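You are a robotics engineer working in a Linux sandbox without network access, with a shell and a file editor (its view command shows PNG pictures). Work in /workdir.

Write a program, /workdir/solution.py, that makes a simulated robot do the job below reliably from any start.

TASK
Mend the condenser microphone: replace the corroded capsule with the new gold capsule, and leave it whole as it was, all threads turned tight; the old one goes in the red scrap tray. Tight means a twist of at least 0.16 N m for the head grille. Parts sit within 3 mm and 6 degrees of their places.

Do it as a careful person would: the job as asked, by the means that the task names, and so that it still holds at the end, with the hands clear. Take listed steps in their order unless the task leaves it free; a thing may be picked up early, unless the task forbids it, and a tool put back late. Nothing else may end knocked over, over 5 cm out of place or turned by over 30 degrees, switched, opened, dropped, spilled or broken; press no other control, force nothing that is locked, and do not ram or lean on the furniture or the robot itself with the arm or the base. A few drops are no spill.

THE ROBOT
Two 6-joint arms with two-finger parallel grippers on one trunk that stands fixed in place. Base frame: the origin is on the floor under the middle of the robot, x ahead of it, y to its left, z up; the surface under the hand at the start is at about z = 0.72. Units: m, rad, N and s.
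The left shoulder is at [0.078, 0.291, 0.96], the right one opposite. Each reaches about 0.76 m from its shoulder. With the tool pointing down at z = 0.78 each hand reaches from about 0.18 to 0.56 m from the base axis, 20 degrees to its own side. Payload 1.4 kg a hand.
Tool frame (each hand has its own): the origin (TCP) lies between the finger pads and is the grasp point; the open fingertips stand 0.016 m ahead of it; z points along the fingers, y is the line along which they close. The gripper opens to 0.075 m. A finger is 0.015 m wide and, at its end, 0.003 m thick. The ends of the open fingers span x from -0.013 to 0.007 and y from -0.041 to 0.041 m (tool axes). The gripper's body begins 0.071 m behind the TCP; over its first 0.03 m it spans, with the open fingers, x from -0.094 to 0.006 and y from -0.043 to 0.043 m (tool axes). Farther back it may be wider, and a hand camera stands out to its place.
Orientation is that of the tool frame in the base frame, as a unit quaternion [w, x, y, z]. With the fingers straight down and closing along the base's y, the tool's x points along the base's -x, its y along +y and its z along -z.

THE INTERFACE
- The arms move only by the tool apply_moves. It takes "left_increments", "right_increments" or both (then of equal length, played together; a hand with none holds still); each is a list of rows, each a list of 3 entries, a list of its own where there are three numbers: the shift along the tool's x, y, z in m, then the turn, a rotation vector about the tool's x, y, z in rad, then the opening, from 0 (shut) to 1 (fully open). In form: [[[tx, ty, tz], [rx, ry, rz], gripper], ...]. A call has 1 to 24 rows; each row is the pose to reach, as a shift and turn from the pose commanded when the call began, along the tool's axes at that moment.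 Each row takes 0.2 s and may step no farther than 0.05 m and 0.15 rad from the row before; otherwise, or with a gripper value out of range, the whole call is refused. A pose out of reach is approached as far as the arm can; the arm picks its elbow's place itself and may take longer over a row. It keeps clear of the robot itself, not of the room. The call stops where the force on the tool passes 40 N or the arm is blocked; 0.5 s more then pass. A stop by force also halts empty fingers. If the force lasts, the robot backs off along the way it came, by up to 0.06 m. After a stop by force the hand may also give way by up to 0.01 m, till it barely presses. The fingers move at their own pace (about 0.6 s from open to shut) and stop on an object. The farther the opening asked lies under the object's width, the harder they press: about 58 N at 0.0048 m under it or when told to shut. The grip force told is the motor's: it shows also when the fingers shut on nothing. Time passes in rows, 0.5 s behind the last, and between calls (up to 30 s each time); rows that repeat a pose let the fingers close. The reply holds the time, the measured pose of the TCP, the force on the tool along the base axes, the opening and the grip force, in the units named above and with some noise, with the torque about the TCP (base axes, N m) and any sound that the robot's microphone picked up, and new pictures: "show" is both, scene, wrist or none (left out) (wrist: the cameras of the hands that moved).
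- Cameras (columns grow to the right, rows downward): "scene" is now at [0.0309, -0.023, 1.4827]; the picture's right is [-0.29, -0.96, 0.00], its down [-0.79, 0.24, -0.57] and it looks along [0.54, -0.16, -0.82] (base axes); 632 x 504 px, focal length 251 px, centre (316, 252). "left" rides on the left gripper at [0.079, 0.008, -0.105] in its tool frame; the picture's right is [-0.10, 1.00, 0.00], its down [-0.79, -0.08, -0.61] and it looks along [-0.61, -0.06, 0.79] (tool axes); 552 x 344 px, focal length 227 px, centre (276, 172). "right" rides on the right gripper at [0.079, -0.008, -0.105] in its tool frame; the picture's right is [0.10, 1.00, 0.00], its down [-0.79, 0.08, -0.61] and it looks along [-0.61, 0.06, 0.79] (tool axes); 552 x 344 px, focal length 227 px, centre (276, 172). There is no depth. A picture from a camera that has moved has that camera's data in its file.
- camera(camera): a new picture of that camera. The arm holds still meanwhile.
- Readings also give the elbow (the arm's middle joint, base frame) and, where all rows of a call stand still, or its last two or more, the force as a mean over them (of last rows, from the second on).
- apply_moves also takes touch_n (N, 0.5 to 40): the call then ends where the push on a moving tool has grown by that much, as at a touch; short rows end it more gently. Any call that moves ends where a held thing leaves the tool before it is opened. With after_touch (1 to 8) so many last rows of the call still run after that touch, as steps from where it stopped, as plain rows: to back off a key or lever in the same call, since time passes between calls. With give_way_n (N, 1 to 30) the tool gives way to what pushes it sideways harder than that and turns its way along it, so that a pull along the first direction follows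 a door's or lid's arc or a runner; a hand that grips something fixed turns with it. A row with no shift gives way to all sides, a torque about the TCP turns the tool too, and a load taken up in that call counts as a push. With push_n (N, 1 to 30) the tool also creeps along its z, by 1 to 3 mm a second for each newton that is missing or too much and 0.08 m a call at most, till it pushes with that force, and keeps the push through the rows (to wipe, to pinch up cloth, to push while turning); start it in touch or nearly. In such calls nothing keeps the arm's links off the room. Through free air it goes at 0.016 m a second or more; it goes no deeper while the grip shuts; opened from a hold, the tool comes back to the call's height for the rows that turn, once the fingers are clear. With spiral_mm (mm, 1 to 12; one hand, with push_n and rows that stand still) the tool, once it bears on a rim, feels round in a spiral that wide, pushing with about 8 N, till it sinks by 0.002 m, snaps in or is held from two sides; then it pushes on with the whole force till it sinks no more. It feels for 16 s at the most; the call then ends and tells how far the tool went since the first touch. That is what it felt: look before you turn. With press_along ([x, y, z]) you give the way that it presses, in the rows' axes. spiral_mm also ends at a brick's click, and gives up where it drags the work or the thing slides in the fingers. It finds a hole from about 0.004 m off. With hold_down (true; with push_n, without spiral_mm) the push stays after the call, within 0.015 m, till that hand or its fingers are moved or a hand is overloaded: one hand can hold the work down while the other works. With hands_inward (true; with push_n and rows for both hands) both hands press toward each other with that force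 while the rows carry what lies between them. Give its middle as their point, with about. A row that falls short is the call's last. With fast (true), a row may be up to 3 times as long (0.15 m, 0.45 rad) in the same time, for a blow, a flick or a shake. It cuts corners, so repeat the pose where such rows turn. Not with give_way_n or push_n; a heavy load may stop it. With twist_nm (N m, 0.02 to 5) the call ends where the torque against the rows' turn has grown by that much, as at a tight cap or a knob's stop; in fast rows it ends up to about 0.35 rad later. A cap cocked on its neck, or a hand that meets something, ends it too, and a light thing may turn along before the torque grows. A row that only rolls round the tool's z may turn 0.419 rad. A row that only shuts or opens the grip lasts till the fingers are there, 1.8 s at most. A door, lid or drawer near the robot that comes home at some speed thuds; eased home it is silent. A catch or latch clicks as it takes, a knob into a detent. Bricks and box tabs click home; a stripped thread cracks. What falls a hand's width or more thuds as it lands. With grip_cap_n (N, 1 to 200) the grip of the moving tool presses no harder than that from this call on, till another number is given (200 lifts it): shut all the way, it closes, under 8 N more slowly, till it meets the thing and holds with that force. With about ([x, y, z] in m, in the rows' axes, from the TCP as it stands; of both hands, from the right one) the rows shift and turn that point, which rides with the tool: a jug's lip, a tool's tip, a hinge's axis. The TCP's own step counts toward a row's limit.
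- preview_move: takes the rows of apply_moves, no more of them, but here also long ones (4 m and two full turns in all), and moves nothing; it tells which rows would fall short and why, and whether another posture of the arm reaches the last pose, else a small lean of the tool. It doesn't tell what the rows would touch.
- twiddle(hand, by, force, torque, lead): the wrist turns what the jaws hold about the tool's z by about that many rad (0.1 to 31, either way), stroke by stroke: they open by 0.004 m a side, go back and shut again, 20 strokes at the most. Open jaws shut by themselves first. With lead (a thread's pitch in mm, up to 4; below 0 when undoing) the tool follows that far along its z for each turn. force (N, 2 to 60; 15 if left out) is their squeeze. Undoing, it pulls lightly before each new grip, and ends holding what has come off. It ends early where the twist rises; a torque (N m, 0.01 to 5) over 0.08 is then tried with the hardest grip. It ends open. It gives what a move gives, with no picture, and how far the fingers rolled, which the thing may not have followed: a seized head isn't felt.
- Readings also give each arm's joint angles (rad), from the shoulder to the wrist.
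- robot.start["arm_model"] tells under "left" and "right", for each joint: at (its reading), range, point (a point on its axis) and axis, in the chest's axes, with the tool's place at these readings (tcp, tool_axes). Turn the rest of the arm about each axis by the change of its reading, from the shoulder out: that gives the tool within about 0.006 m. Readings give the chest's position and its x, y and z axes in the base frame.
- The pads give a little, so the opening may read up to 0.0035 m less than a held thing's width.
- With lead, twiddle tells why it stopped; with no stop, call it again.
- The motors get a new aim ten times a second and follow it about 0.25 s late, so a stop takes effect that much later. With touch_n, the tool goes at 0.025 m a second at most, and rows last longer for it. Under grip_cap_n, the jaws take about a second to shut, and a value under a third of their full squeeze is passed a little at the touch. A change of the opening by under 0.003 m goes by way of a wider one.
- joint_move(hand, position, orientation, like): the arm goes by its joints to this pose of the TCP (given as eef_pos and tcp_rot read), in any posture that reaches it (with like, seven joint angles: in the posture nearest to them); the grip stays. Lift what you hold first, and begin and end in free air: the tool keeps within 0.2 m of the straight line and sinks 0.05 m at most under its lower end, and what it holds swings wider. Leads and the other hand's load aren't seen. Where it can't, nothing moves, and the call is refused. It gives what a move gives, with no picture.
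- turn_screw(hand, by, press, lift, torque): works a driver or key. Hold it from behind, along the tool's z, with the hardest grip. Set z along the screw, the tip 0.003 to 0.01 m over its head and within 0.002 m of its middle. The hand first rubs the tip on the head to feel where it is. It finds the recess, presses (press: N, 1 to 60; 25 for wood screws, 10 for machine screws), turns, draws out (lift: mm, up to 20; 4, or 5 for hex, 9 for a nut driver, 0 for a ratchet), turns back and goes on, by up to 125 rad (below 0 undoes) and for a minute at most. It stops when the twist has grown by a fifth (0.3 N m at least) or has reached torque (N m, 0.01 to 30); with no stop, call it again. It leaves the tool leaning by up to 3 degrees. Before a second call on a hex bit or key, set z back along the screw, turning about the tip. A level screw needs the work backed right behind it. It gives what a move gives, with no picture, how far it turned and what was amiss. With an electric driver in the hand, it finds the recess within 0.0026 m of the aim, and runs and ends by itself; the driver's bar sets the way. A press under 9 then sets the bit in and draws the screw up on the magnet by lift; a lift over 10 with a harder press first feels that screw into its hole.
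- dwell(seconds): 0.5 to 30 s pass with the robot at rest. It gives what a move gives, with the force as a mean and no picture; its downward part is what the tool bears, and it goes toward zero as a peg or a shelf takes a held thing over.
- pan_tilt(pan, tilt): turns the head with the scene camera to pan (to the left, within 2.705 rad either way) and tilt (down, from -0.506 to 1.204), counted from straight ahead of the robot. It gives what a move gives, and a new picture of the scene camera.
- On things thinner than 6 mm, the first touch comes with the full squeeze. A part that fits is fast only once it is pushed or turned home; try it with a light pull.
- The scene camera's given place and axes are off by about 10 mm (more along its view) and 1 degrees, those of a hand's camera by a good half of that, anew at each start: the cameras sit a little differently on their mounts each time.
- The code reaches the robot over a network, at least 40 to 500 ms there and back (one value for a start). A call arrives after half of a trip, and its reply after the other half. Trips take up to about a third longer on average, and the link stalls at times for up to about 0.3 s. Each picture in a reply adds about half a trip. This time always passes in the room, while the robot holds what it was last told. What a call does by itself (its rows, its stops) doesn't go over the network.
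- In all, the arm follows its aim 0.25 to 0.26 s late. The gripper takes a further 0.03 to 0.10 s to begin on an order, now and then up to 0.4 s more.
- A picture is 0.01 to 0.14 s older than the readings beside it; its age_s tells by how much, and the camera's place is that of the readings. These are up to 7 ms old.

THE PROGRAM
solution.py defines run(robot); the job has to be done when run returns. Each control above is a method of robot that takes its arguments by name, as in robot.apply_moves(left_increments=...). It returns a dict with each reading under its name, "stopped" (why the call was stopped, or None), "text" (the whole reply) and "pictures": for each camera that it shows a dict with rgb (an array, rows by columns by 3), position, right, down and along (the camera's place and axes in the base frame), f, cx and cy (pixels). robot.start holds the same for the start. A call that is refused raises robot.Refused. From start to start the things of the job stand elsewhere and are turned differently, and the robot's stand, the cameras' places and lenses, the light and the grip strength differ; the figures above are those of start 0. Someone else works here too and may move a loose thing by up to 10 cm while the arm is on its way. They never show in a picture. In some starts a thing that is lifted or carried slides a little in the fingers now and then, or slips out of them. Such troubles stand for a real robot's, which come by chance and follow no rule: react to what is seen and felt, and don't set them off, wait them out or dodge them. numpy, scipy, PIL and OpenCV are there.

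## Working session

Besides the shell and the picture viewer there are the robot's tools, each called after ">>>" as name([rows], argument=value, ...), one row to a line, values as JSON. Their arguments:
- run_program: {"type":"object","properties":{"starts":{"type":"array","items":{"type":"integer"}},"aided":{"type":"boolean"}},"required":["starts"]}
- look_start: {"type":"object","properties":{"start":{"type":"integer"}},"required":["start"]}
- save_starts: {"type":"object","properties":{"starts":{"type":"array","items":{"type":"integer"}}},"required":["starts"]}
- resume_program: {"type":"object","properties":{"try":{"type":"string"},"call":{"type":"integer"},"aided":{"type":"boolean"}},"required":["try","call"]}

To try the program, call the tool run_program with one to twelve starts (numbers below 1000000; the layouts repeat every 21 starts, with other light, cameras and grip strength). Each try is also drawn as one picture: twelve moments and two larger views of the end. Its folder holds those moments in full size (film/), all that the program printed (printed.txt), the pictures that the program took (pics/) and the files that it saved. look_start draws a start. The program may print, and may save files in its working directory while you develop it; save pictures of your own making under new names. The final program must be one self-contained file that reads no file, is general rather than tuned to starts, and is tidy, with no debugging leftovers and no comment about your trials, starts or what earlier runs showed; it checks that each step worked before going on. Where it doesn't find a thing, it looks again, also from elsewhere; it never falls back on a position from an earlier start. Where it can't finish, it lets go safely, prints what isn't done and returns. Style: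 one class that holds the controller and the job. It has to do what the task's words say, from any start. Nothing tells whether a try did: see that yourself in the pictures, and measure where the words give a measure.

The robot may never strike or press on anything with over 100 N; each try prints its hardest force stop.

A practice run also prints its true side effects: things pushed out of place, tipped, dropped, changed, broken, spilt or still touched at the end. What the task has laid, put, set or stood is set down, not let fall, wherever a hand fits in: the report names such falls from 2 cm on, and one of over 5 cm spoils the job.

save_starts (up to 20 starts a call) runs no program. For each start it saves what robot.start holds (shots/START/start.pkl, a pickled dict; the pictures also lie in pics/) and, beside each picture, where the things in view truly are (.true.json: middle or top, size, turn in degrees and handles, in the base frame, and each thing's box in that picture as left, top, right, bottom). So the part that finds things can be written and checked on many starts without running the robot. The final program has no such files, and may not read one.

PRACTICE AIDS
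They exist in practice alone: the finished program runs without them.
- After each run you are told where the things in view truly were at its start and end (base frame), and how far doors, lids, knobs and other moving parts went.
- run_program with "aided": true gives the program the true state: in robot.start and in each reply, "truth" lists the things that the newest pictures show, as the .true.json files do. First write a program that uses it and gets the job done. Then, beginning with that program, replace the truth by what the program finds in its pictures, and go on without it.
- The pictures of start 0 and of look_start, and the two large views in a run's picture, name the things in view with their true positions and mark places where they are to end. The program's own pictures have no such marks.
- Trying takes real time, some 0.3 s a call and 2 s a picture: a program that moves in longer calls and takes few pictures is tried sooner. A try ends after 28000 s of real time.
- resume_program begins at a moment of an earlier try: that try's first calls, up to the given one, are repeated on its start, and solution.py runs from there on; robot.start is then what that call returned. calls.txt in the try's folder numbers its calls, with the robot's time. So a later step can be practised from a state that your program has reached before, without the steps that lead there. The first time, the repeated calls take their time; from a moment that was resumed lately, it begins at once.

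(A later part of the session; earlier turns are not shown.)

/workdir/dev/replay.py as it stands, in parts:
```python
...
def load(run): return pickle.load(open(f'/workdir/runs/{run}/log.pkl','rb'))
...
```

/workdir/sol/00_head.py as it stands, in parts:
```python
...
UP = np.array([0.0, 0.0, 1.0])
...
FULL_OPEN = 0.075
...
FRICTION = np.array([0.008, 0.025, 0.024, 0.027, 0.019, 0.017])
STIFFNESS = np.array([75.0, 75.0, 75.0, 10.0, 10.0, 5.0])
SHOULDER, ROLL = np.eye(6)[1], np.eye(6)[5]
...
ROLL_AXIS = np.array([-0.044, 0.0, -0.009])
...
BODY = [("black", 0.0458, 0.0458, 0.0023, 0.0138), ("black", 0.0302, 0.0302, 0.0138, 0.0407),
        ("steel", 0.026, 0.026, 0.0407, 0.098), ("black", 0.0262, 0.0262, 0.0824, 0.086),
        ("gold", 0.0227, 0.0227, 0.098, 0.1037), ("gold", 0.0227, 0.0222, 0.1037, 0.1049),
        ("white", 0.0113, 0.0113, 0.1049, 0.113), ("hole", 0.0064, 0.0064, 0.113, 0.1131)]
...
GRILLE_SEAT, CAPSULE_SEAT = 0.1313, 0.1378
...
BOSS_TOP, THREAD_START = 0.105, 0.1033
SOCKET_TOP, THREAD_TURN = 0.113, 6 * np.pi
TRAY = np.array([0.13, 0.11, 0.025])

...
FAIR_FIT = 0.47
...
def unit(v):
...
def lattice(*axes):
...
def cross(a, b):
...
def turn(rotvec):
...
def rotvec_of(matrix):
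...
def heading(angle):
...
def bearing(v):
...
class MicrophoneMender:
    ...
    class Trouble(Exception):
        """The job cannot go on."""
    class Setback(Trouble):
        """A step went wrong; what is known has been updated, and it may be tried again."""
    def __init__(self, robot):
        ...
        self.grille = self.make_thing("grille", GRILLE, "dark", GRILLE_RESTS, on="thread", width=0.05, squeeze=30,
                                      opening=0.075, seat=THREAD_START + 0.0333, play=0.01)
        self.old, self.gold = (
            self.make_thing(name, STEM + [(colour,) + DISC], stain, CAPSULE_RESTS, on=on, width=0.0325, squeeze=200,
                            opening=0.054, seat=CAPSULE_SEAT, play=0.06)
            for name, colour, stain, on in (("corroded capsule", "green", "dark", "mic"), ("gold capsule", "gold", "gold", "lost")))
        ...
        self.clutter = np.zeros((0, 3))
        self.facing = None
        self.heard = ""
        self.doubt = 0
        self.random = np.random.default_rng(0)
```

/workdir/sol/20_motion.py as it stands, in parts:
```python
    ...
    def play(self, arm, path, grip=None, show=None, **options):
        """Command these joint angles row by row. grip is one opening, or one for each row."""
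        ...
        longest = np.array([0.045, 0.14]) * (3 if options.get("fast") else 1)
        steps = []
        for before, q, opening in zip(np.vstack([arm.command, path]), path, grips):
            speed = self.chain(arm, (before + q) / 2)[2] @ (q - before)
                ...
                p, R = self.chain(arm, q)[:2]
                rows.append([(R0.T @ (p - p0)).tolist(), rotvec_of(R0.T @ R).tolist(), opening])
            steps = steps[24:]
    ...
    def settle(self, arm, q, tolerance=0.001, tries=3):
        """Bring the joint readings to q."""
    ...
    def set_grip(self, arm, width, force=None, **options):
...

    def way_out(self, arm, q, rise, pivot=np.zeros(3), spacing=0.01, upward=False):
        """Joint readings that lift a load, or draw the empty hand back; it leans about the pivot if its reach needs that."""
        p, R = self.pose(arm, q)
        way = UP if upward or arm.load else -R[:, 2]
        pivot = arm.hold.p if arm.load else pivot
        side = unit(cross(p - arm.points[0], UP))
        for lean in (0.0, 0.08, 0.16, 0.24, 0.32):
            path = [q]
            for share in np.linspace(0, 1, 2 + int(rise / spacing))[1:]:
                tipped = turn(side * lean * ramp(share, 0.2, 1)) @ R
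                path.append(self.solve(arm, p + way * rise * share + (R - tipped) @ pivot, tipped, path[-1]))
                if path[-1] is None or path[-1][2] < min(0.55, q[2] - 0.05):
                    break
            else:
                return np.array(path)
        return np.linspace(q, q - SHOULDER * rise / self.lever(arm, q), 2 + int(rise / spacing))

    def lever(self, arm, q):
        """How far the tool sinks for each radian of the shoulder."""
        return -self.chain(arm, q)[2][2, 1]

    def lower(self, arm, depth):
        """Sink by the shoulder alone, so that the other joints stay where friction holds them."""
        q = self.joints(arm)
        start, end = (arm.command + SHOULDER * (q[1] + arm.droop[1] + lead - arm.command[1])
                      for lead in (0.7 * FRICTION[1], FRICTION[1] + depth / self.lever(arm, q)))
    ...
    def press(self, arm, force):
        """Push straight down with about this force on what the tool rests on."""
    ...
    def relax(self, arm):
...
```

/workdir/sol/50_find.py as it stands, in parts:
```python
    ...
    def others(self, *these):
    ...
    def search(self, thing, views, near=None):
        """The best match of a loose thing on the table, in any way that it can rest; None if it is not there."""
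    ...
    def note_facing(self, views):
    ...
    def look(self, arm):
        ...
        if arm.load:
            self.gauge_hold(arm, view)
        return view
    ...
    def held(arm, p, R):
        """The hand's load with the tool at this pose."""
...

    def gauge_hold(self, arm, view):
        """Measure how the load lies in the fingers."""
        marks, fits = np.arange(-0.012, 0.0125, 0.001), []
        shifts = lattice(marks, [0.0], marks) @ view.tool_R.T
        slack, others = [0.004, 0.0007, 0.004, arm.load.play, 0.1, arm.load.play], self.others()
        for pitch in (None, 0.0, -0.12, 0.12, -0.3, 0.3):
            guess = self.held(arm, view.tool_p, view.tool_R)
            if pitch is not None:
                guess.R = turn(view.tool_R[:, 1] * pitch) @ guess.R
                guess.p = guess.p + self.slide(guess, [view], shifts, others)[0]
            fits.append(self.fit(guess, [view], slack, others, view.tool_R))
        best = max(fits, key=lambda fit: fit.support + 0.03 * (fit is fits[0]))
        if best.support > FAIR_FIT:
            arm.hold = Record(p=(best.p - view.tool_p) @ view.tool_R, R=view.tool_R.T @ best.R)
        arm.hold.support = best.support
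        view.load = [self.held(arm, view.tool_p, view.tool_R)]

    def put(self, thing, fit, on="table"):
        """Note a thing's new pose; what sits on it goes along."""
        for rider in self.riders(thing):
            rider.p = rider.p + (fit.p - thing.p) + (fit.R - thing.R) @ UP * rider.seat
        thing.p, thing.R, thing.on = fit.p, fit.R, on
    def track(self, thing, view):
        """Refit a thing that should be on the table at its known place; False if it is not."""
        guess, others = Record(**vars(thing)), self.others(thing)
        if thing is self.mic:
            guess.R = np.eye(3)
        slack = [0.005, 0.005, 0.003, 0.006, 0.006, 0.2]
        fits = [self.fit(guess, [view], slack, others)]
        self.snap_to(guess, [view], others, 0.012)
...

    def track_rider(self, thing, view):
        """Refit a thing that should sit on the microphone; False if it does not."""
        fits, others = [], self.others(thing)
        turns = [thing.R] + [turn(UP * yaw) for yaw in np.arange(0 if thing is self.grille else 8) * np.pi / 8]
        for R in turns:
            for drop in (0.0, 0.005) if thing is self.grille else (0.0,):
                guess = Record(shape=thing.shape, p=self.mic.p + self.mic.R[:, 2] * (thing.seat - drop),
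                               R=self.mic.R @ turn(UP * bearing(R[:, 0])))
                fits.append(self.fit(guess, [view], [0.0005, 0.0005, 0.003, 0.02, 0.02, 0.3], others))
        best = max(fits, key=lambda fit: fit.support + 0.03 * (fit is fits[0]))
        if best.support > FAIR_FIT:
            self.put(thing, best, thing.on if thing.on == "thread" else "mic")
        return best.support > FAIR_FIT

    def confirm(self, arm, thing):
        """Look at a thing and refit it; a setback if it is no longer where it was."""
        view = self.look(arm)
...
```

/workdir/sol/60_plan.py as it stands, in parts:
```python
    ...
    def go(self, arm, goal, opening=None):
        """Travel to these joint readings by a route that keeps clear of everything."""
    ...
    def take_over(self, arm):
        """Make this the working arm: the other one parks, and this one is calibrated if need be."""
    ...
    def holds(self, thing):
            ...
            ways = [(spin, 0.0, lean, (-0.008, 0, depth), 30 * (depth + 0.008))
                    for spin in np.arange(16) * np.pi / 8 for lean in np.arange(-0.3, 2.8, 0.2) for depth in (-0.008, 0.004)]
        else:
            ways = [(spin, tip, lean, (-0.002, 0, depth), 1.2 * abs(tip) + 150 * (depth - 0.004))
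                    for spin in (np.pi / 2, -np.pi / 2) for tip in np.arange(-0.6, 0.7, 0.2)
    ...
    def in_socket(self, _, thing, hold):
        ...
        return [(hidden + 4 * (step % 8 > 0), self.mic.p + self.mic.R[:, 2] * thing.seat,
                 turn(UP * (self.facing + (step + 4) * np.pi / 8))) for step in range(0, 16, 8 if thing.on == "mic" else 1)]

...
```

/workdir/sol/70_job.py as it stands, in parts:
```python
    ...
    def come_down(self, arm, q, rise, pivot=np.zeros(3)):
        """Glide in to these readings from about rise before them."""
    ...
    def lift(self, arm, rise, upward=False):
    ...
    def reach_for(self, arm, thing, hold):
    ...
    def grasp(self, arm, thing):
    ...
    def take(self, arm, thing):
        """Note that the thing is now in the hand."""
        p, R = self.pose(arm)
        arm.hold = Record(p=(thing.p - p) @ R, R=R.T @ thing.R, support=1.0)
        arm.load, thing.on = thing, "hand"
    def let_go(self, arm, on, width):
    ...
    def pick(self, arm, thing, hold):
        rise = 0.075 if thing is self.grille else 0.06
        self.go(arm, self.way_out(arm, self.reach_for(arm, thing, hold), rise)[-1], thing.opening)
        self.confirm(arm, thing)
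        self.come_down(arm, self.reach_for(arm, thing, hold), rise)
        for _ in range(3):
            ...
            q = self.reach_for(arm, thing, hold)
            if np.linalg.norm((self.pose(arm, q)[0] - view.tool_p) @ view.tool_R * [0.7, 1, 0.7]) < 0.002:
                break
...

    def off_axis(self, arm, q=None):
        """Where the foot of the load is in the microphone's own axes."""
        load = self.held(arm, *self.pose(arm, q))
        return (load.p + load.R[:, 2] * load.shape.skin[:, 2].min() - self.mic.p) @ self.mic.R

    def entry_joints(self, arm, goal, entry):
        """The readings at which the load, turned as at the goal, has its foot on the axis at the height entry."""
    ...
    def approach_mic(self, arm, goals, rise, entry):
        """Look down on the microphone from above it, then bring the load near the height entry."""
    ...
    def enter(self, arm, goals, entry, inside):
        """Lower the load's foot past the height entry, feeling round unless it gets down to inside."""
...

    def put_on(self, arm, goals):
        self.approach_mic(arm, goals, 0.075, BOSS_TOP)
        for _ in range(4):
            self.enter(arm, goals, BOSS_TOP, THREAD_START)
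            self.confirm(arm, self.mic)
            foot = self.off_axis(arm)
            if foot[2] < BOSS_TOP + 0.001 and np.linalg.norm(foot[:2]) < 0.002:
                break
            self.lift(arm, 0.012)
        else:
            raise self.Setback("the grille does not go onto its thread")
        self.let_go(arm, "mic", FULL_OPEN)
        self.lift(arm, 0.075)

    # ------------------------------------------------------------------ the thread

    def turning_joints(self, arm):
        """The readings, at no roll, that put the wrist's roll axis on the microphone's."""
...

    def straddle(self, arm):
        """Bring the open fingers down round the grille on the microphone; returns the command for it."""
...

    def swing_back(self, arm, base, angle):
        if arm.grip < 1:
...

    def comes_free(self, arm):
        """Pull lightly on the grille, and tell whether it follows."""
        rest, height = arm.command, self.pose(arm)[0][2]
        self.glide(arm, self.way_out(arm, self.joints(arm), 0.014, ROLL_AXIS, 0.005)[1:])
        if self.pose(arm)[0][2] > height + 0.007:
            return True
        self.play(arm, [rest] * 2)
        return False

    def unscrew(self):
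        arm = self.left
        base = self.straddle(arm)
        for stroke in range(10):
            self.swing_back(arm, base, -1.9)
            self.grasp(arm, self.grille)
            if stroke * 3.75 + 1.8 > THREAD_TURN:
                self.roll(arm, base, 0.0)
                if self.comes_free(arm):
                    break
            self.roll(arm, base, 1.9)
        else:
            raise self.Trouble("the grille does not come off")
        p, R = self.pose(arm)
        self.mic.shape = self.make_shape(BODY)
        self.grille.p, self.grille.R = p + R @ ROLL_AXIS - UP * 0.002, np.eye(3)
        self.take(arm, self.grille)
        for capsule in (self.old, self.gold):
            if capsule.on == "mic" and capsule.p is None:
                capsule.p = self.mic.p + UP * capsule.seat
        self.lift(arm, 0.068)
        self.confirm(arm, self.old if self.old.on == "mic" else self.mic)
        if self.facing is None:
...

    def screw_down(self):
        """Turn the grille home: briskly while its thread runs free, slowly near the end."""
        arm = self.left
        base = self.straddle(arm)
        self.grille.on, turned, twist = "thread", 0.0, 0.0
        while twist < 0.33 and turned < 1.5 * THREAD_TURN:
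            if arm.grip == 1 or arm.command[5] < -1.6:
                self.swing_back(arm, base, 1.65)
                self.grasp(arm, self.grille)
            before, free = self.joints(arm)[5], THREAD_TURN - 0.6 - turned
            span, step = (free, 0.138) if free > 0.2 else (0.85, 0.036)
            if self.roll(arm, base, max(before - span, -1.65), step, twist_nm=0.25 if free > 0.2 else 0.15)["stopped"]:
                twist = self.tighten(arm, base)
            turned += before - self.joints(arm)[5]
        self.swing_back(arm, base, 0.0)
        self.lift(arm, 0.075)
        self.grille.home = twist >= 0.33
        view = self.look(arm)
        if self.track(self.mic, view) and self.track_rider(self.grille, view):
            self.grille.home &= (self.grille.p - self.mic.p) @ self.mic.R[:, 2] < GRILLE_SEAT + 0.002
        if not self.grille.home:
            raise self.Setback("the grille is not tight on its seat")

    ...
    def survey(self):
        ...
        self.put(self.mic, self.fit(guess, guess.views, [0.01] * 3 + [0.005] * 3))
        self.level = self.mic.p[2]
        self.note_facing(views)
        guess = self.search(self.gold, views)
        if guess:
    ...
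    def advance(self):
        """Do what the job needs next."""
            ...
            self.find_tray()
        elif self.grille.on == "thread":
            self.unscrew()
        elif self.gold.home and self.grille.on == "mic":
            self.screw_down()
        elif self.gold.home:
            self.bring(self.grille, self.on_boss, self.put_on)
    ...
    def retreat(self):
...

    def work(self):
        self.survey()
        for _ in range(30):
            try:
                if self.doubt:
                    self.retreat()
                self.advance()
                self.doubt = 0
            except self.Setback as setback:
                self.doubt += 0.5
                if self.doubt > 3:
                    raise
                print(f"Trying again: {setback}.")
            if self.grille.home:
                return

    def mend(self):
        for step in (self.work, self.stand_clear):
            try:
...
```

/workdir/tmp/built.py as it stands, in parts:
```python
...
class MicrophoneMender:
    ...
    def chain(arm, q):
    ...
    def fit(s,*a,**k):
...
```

View /workdir/tmp/a.png

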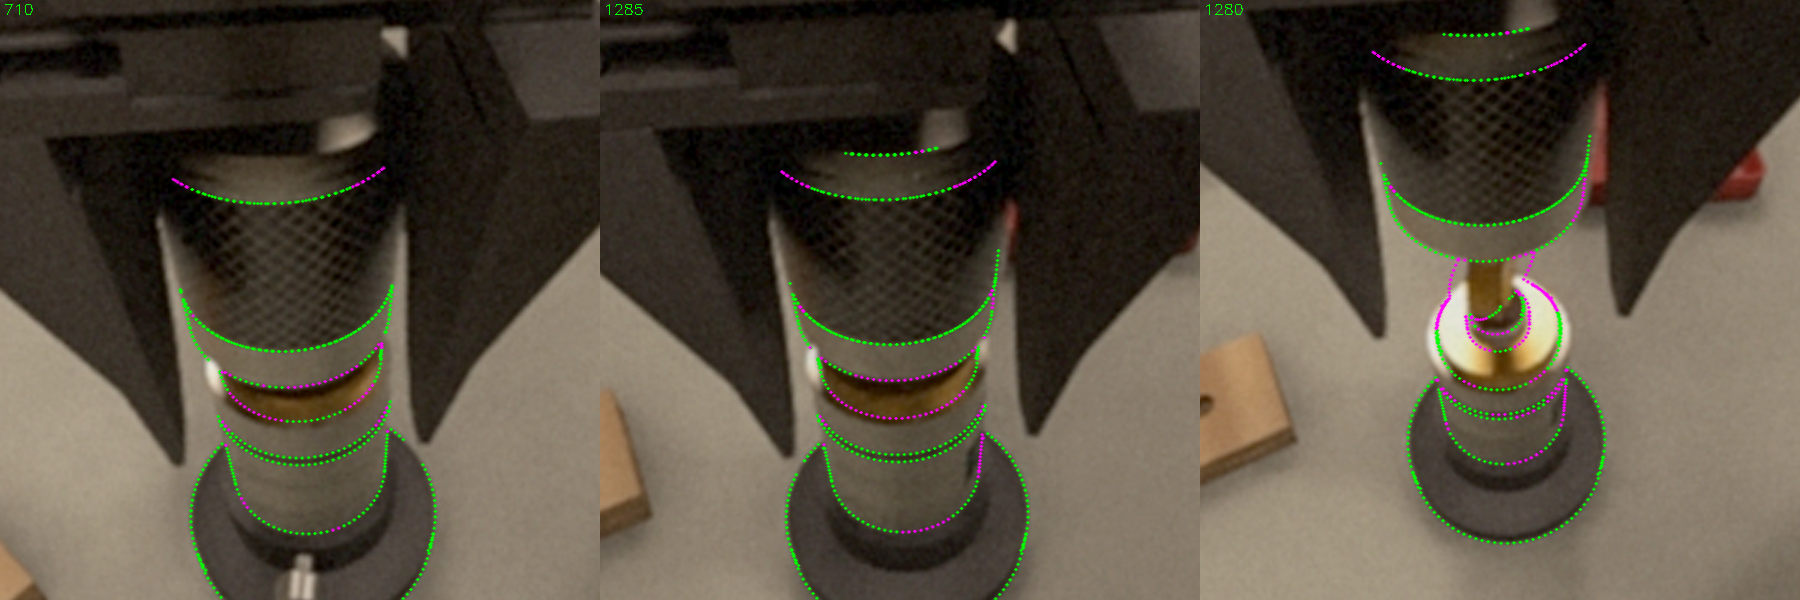

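```bash
cd /workdir; cp -r sol tmp/sol_v2; cat > tmp/ed.py <<'EOF'
import re
def sub(f,a,b,count=1):
    p='/workdir/sol/'+f; s=open(p).read()
    assert a in s,(f,a)
    assert count!=1 or s.count(a)==1,(f,a,s.count(a))
    open(p,'w').write(s.replace(a,b))
def method(f,name,new):
    """replace a whole method (new may hold several methods or be empty)"""
    p='/workdir/sol/'+f; s=open(p).read()
    m=re.search(r'(    @staticmethod\n)?    def '+name+r'\(.*?(?=\n    def |\n    @staticmethod|\n    # ------|\Z)',s,re.S)
    assert m,(f,name)
    new=new.strip('\n')
    s=s[:m.start()]+(new+'\n' if new else '')+s[m.end()+(0 if new else 1):]
    open(p,'w').write(s)
EOF
cat > tmp/e1.py <<'EOF'
import sys; sys.path.insert(0,'tmp')
from ed import *
# motion
sub('20_motion.py','''        steps = []
''','''        steps, about = [], np.array(options.get("about", np.zeros(3)))
''')
sub('20_motion.py','rows.append([(R0.T @ (p - p0)).tolist(),','rows.append([(R0.T @ (p + R @ about - p0) - about).tolist(),')
method('20_motion.py','way_out','''
    def way_out(self, arm, q, rise, pivot=np.zeros(3), spacing=0.01, upward=False):
        """Joint readings that lift a load, or draw the empty hand back; it leans about the pivot to spare its reach."""
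        p, R = self.pose(arm, q)
        way = UP if upward or arm.load else -R[:, 2]
        pivot = self.foot(arm) if arm.load else pivot
        lean = np.r_[0, 0, 0, unit(cross(p - arm.points[0], UP))]
        low, high = np.minimum(arm.limits[:, 0] + 0.04, q), np.maximum(arm.limits[:, 1] - 0.04, q)
        low[2], path = min(0.8, q[2]), [q]
        for height in np.linspace(0, rise, 2 + int(rise / spacing))[1:]:
            for _ in range(3):
                p_now, R_now, J, _ = self.chain(arm, q + arm.offsets)
                J[:3] += cross(J[3:].T, R_now @ pivot).T
                gap = np.r_[p + way * height + (R - R_now) @ pivot - arm.shift - p_now, rotvec_of(R @ R_now.T)]
                step, tip = np.linalg.solve(J.T @ J + 1e-7 * np.eye(6), J.T @ np.c_[gap, lean]).T
                needs = (np.clip(q + step, low, high) - q - step) / (tip + 1e-9)
                q = np.clip(q + step + tip * np.clip(needs[2:4].max(), 0, 0.5), low, high)
            path.append(q)
        return np.array(path)

    @staticmethod
    def foot(arm):
        """The middle of the load's lower end, in the tool's axes."""
        return arm.hold.p + arm.hold.R[:, 2] * arm.load.shape.skin[:, 2].min()
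''')
# holds and fits
sub('00_head.py','''seat=THREAD_START + 0.0333, play=0.01)''','''seat=THREAD_START + 0.0333, play=(0.01, 0.015, 0.01))''')
sub('00_head.py','''seat=CAPSULE_SEAT, play=0.06)''','''seat=CAPSULE_SEAT, play=(0.06, 0.1, 0.06))''')
sub('00_head.py','''        self.facing = None
''','''        self.facing = None
        self.wound, self.jammed = THREAD_TURN, False
''')
method('50_find.py','gauge_hold','''
    def gauge_hold(self, arm, view):
        """Measure how the load lies in the fingers: as it was grasped, unless it has plainly slid."""
        def in_tool(fit):
            return Record(p=(fit.p - view.tool_p) @ view.tool_R, R=view.tool_R.T @ fit.R, support=fit.support)

        marks, others, arm.hold = np.arange(-0.012, 0.0125, 0.001), self.others(), arm.grasped
        shifts, slack = lattice(marks, [0.0], marks) @ view.tool_R.T, [0.004, 0.0007, 0.004, *arm.load.play]
        fits = [self.fit(self.held(arm, view.tool_p, view.tool_R), [view], slack, others, view.tool_R)]
        for pitch in (0.0, -0.07, 0.07, -0.15, 0.15, -0.3, 0.3):
            guess = self.held(arm, view.tool_p, view.tool_R)
            guess.R = turn(view.tool_R[:, 1] * pitch) @ guess.R
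            guess.p = guess.p + self.slide(guess, [view], shifts, others)[0]
            fits.append(self.fit(guess, [view], np.multiply(slack, [1, 1, 1, 1, 2, 1]), others, view.tool_R))
        best = max(fits, key=lambda fit: fit.support + 0.08 * (fit is fits[0]))
        if best.support > FAIR_FIT:
            arm.hold = in_tool(best)
            arm.grasped = arm.grasped if best is fits[0] and arm.load is self.grille else arm.hold
        arm.hold.support = best.support
        view.load = [self.held(arm, view.tool_p, view.tool_R)]
''')
sub('50_find.py','''        if thing is self.mic:
            guess.R = np.eye(3)
        slack = [0.005, 0.005, 0.003, 0.006, 0.006, 0.2]
''','''        guess.R, tilt = (np.eye(3), 0.018) if thing is self.mic else (guess.R, 0.008)
        slack = [0.005, 0.005, 0.003, tilt, tilt, 0.2]
''')
method('50_find.py','track_rider','''
    def track_rider(self, thing, view):
        """Refit a thing that should sit on the microphone; False if it does not."""
        if thing is not self.grille:
            seats = [(UP * thing.seat, turn(UP * yaw)) for yaw in (bearing(thing.R[:, 0]), *np.arange(8) * np.pi / 8)]
        else:
            seats = [(UP * height, np.eye(3)) for height in (GRILLE_SEAT, thing.seat)]
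        if thing is self.grille and thing.on != "thread":
            seats += [(UP * thing.seat + 0.009 * heading(yaw), turn(0.2 * cross(UP, heading(yaw)))) for yaw in np.arange(8) * np.pi / 4]
        fits = [self.fit(Record(shape=thing.shape, p=self.mic.p + self.mic.R @ p, R=self.mic.R @ R), [view],
                         [0.0005 + p[0] ** 2 * 30, 0.0005 + p[1] ** 2 * 30, 0.003, 0.02, 0.02, 0.3], self.others(thing)) for p, R in seats]
        best = max(fits, key=lambda fit: fit.support + 0.03 * (fit is fits[0]))
        if best.support > FAIR_FIT:
            self.put(thing, best, thing.on if thing.on == "thread" else "mic")
        return best.support > FAIR_FIT
''')
# planning
sub('60_plan.py','''for depth in (-0.008, 0.004)]
''','''for depth in (-0.008, 0.004)]
            ways += [(spin, 0.0, 0.0, ROLL_AXIS, 0.3) for spin in np.arange(16) * np.pi / 8]
''')
sub('60_plan.py','''                 turn(UP * (self.facing + (step + 4) * np.pi / 8))) for step''','''                 self.mic.R @ turn(UP * (self.facing + (step + 4) * np.pi / 8))) for step''')
method('60_plan.py','on_boss','''
    def on_boss(self, arm, thing, hold):
        """The grille on the start of its thread, if it is held so that the wrist's roll turns it."""
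        if arm is not self.left or np.any(np.abs(hold.p - ROLL_AXIS) > (0.004, 0.004, 0.007)) or hold.R[2, 2] > -0.9985:
            return []
        return [(0.0, self.mic.p + self.mic.R[:, 2] * thing.seat, self.mic.R @ turn(UP * yaw)) for yaw in np.arange(32) * np.pi / 16]
''')
# job
sub('70_job.py','''        arm.hold = Record(p=(thing.p - p) @ R, R=R.T @ thing.R, support=1.0)''','''        arm.hold = arm.grasped = Record(p=(thing.p - p) @ R, R=R.T @ thing.R, support=1.0)''')
sub('70_job.py','''        self.go(arm, self.way_out(arm, self.reach_for(arm, thing, hold), rise)[-1], thing.opening)
        self.confirm(arm, thing)
        self.come_down(arm, self.reach_for(arm, thing, hold), rise)''','''        self.go(arm, self.way_out(arm, self.reach_for(arm, thing, hold), rise, hold.p)[-1], thing.opening)
        self.confirm(arm, thing)
        self.come_down(arm, self.reach_for(arm, thing, hold), rise, hold.p)''')
sub('70_job.py','''            if np.linalg.norm((self.pose(arm, q)[0] - view.tool_p) @ view.tool_R * [0.7, 1, 0.7]) < 0.002:''','''            if np.linalg.norm(((thing.p - view.tool_p) @ view.tool_R - hold.p) * [0.8, 1, 0.7]) < 0.002:''')
method('70_job.py','off_axis','''
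    def off_axis(self, arm, q=None):
        """Where the foot of the load is in the microphone's own axes."""
        p, R = self.pose(arm, q)
        return (p + R @ self.foot(arm) - self.mic.p) @ self.mic.R
''')
method('70_job.py','put_on','''
    def put_on(self, arm, goals):
        """Set the grille on the boss, and keep hold of it until its thread has caught."""
        self.approach_mic(arm, goals, 0.075, BOSS_TOP)
        for _ in range(4):
            self.enter(arm, goals, BOSS_TOP, THREAD_START)
            self.confirm(arm, self.mic)
            foot, start = self.off_axis(arm), arm.command[5]
            if foot[2] < BOSS_TOP + 0.0015 and np.linalg.norm(foot[:2]) < 0.0025:
                self.wound = 0.0
                self.screw(arm, start - 1.5)
                if not self.comes_free(arm):
                    return self.let_go(arm, "thread", FULL_OPEN)
                self.roll(arm, start)
            self.lift(arm, 0.01)
        raise self.Setback("the grille does not go onto its thread")
''')
method('70_job.py','straddle','''
    def off_grille(self, arm):
        """How far the wrist's roll axis is from its place for turning the grille."""
        p, R = self.pose(arm)
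        return p + R @ ROLL_AXIS - self.mic.p - self.mic.R[:, 2] * GRILLE_SEAT

    def straddle(self, arm):
        """Bring the open fingers round the grille on the microphone."""
        if np.linalg.norm(self.off_grille(arm)) > 0.015:
            self.take_over(arm)
            self.go(arm, self.way_out(arm, self.turning_joints(arm), 0.075, ROLL_AXIS)[-1], FULL_OPEN)
            self.confirm(arm, self.grille)
            self.come_down(arm, self.turning_joints(arm), 0.075, ROLL_AXIS)
        else:
            self.swing(arm, 0.0)
        self.confirm(arm, self.mic)
        self.settle(arm, self.turning_joints(arm))
''')
method('70_job.py','roll','''
    def roll(self, arm, angle, step=0.138, **options):
        """Turn the wrist alone, to this angle."""
        count = 1 + int(abs(angle - arm.command[5]) / step)
        path = np.linspace(arm.command, arm.command * (1 - ROLL) + ROLL * angle, count + 1)[1:]
        return self.play(arm, path, about=ROLL_AXIS.tolist(), **options)

    def screw(self, arm, angle, *arguments, **options):
        """Roll with the grille in the fingers, keeping count of how far it is on its thread."""
        before = self.joints(arm)[5]
        reply = self.roll(arm, angle, *arguments, **options)
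        self.wound += before - self.joints(arm)[5]
        return reply
''')
method('70_job.py','swing_back','''
    def swing(self, arm, angle):
        if arm.grip < 1:
            self.set_grip(arm, FULL_OPEN)
        self.roll(arm, angle, 0.35, fast=True)

    def grip_anew(self, arm, angle):
        self.swing(arm, angle)
        if np.linalg.norm(self.off_grille(arm) / [0.006, 0.006, 0.003]) > 1:
            self.settle(arm, self.turning_joints(arm) + ROLL * angle, 0.0015, 2)
        self.grasp(arm, self.grille)
''')
method('70_job.py','comes_free','''
    def comes_free(self, arm):
        """Pull lightly on the grille by the shoulder, and tell whether it follows."""
        self.relax(arm)
        rest, lever, height = arm.command, self.lever(arm, arm.command), self.off_grille(arm)[2]
        for share in (0.4, 0.7, 1.0):
            pull = min(5.5 * lever / STIFFNESS[1], 0.012 / lever)
            self.play(arm, [rest - SHOULDER * (FRICTION[1] + share * pull)] * 2)
            if self.off_grille(arm)[2] > height + 0.0032:
                return True
        self.play(arm, [rest] * 2)
        return False
''')
method('70_job.py','unscrew','''
    def unscrew(self):
        arm = self.left
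        self.straddle(arm)
        self.wound, self.jammed = min(self.wound, THREAD_TURN), False
        while self.wound > -THREAD_TURN:
            self.grip_anew(arm, -1.9)
            if self.wound < 1.3:
                self.screw(arm, 0.0)
                if self.comes_free(arm):
                    break
            self.screw(arm, 1.9)
        else:
            raise self.Trouble("the grille does not come off")
        self.grille.p, self.grille.R = self.mic.p + UP * (self.grille.seat + 0.004), np.eye(3)
        self.grille.p[:2] += self.off_grille(arm)[:2] / 2
        self.take(arm, self.grille)
        self.lift(arm, 0.066)
        self.confirm(arm, self.old if self.old.on == "mic" else self.mic)
        if self.facing is None:
            self.facing = bearing(self.old.R[:, 1])
''')
method('70_job.py','screw_down','''
    def screw_down(self):
        """Turn the grille home: briskly while its thread runs free, slowly near the end."""
        arm, twist = self.left, 0.0
        self.straddle(arm)
        while twist < TIGHT and self.wound < THREAD_TURN + 4:
            if arm.grip == 1 or arm.command[5] < -1.6:
                self.grip_anew(arm, 1.65)
            free = THREAD_TURN - 0.6 - self.wound
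            span, step, limit = (free, 0.138, 0.25) if free > 0.2 else (0.85, 0.036, 0.13)
            stopped = self.screw(arm, max(self.joints(arm)[5] - span, -1.65), step, twist_nm=limit)["stopped"]
            if stopped or self.wound > THREAD_TURN + 0.5:
                twist = self.tighten(arm)
        self.swing(arm, 0.0)
        self.lift(arm, 0.075)
        view = self.look(arm)
        self.jammed = twist < TIGHT or (self.track(self.mic, view) and self.track_rider(self.grille, view)
                                        and (self.grille.p - self.mic.p) @ self.mic.R[:, 2] > GRILLE_SEAT + 0.002)
        if self.jammed:
            raise self.Setback("the grille is not tight on its seat")
        self.grille.home = True
''')
method('70_job.py','tighten','''
    def tighten(self, arm):
        """Wind the wrist's spring up against the grille in small steps; returns the most twist that it bore.

        The hand bears down a little meanwhile, so that the microphone holds still on the table."""
        self.press(arm, 3)
        twists = []
        for _ in range(8):
            self.screw(arm, self.joints(arm)[5] - 0.097)
            self.play(arm, [arm.command])
            twists.append(STIFFNESS[5] * (self.joints(arm)[5] - arm.command[5] - FRICTION[5]))
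            if twists[-1] > 1.4 * TIGHT or twists[-1] < 0.06:
                break
        self.relax(arm)
        return max(twists)
''')
sub('00_head.py','''TRAY = np.array''','''# The twist (N m) that counts as tight, with a margin over what is asked.
TIGHT = 0.2
TRAY = np.array''')
sub('70_job.py','''        self.level = self.mic.p[2]
        self.note_facing(views)
''','''        self.level, self.mic.shape = self.mic.p[2], self.make_shape(BODY)
        self.grille.p, self.old.p = self.mic.p + UP * GRILLE_SEAT, self.mic.p + UP * CAPSULE_SEAT
        self.note_facing(views)
''')
sub('70_job.py','''        elif self.grille.on == "thread":
            self.unscrew()
        elif self.gold.home and self.grille.on == "mic":
            self.screw_down()
''','''        elif self.grille.on == "thread" and self.gold.home and not self.jammed:
            self.screw_down()
        elif self.grille.on == "thread":
            self.unscrew()
''')
method('70_job.py','work','''
    def work(self):
        self.survey()
        setbacks = 0
        for _ in range(40):
            try:
                if self.doubt:
                    self.retreat()
                self.advance()
                self.doubt = 0
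            except self.Setback as setback:
                self.doubt, setbacks = self.doubt + 0.5, setbacks + 1
                if self.doubt > 3 or setbacks > 12:
                    raise
                print(f"Trying again: {setback}.")
            if self.grille.home:
                return
''')
EOF
python tmp/e1.py && grep -n "mic.shape\|WHOLE" sol/*.py
```

```text
sol/00_head.py:54:WHOLE = BODY[:4] + [(name, first, last, low + GRILLE_SEAT, high + GRILLE_SEAT) for name, first, last, low, high in GRILLE]
sol/00_head.py:137:        self.mic = self.make_thing("microphone", WHOLE, "dark", [(0.0, (0, 0, 0), 1)], heart=0.012)
sol/70_job.py:358:        self.level, self.mic.shape = self.mic.p[2], self.make_shape(BODY)
```

```bash
cd /workdir && ls sol dev tmp runs | head -120 && wc -l sol/*.py
```

```text
dev:
apex.py
ba.py
base.py
base2.py
crop.py
data.py
devkit.py
devkit_old.py
dims.py
e1.py
e2.py
e3.py
e4.py
e5.py
errfit.py
job.py
kin.py
load.py
mk.sh
mont.py
plat.py
reach.py
replay.py
res.py
sv.py
tcal.py
viz.py
x1.py
x10.py
x2.py
x3.py
x4.py
x5.py
x6.py
x7.py
x8.py
x9.py

runs:
003_start5
004_start0
005_start0
006_start0
007_start11
007_start2
007_start8
008_start11
008_start2
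009_start11
009_start2
010_start2
011_start2
012_start2
013_start2
014_start2
015_start2
016_start2
017_start2
018_start2
019_start0
019_start1
019_start10
019_start14
019_start15
019_start19
019_start20
019_start26
019_start27
019_start3
019_start5
019_start6
020_start0
020_start10
020_start3
020_start5
021_start0
021_start10
021_start5
022_start10
022_start14
022_start15
022_start3
023_start15

sol:
00_head.py
10_kin.py
20_motion.py
30_calib.py
40_fit.py
50_find.py
60_plan.py
70_job.py

tmp:
a.png
b.png
b1.py
b2.py
b3.py
built.py
c1.py
c2.py
c3.py
d1.py
d2.py
d3.py
e1.py
ed.py
evalset.pkl
f.py
f2.py
lay.py
lm_start0.pkl
lm_start1.pkl
lm_start10.pkl
lm_start14.pkl
lm_start15.pkl
lm_start19.pkl
  153 sol/00_head.py
   85 sol/10_kin.py
  140 sol/20_motion.py
  157 sol/30_calib.py
  173 sol/40_fit.py
  249 sol/50_find.py
  208 sol/60_plan.py
  430 sol/70_job.py
 1595 total
```

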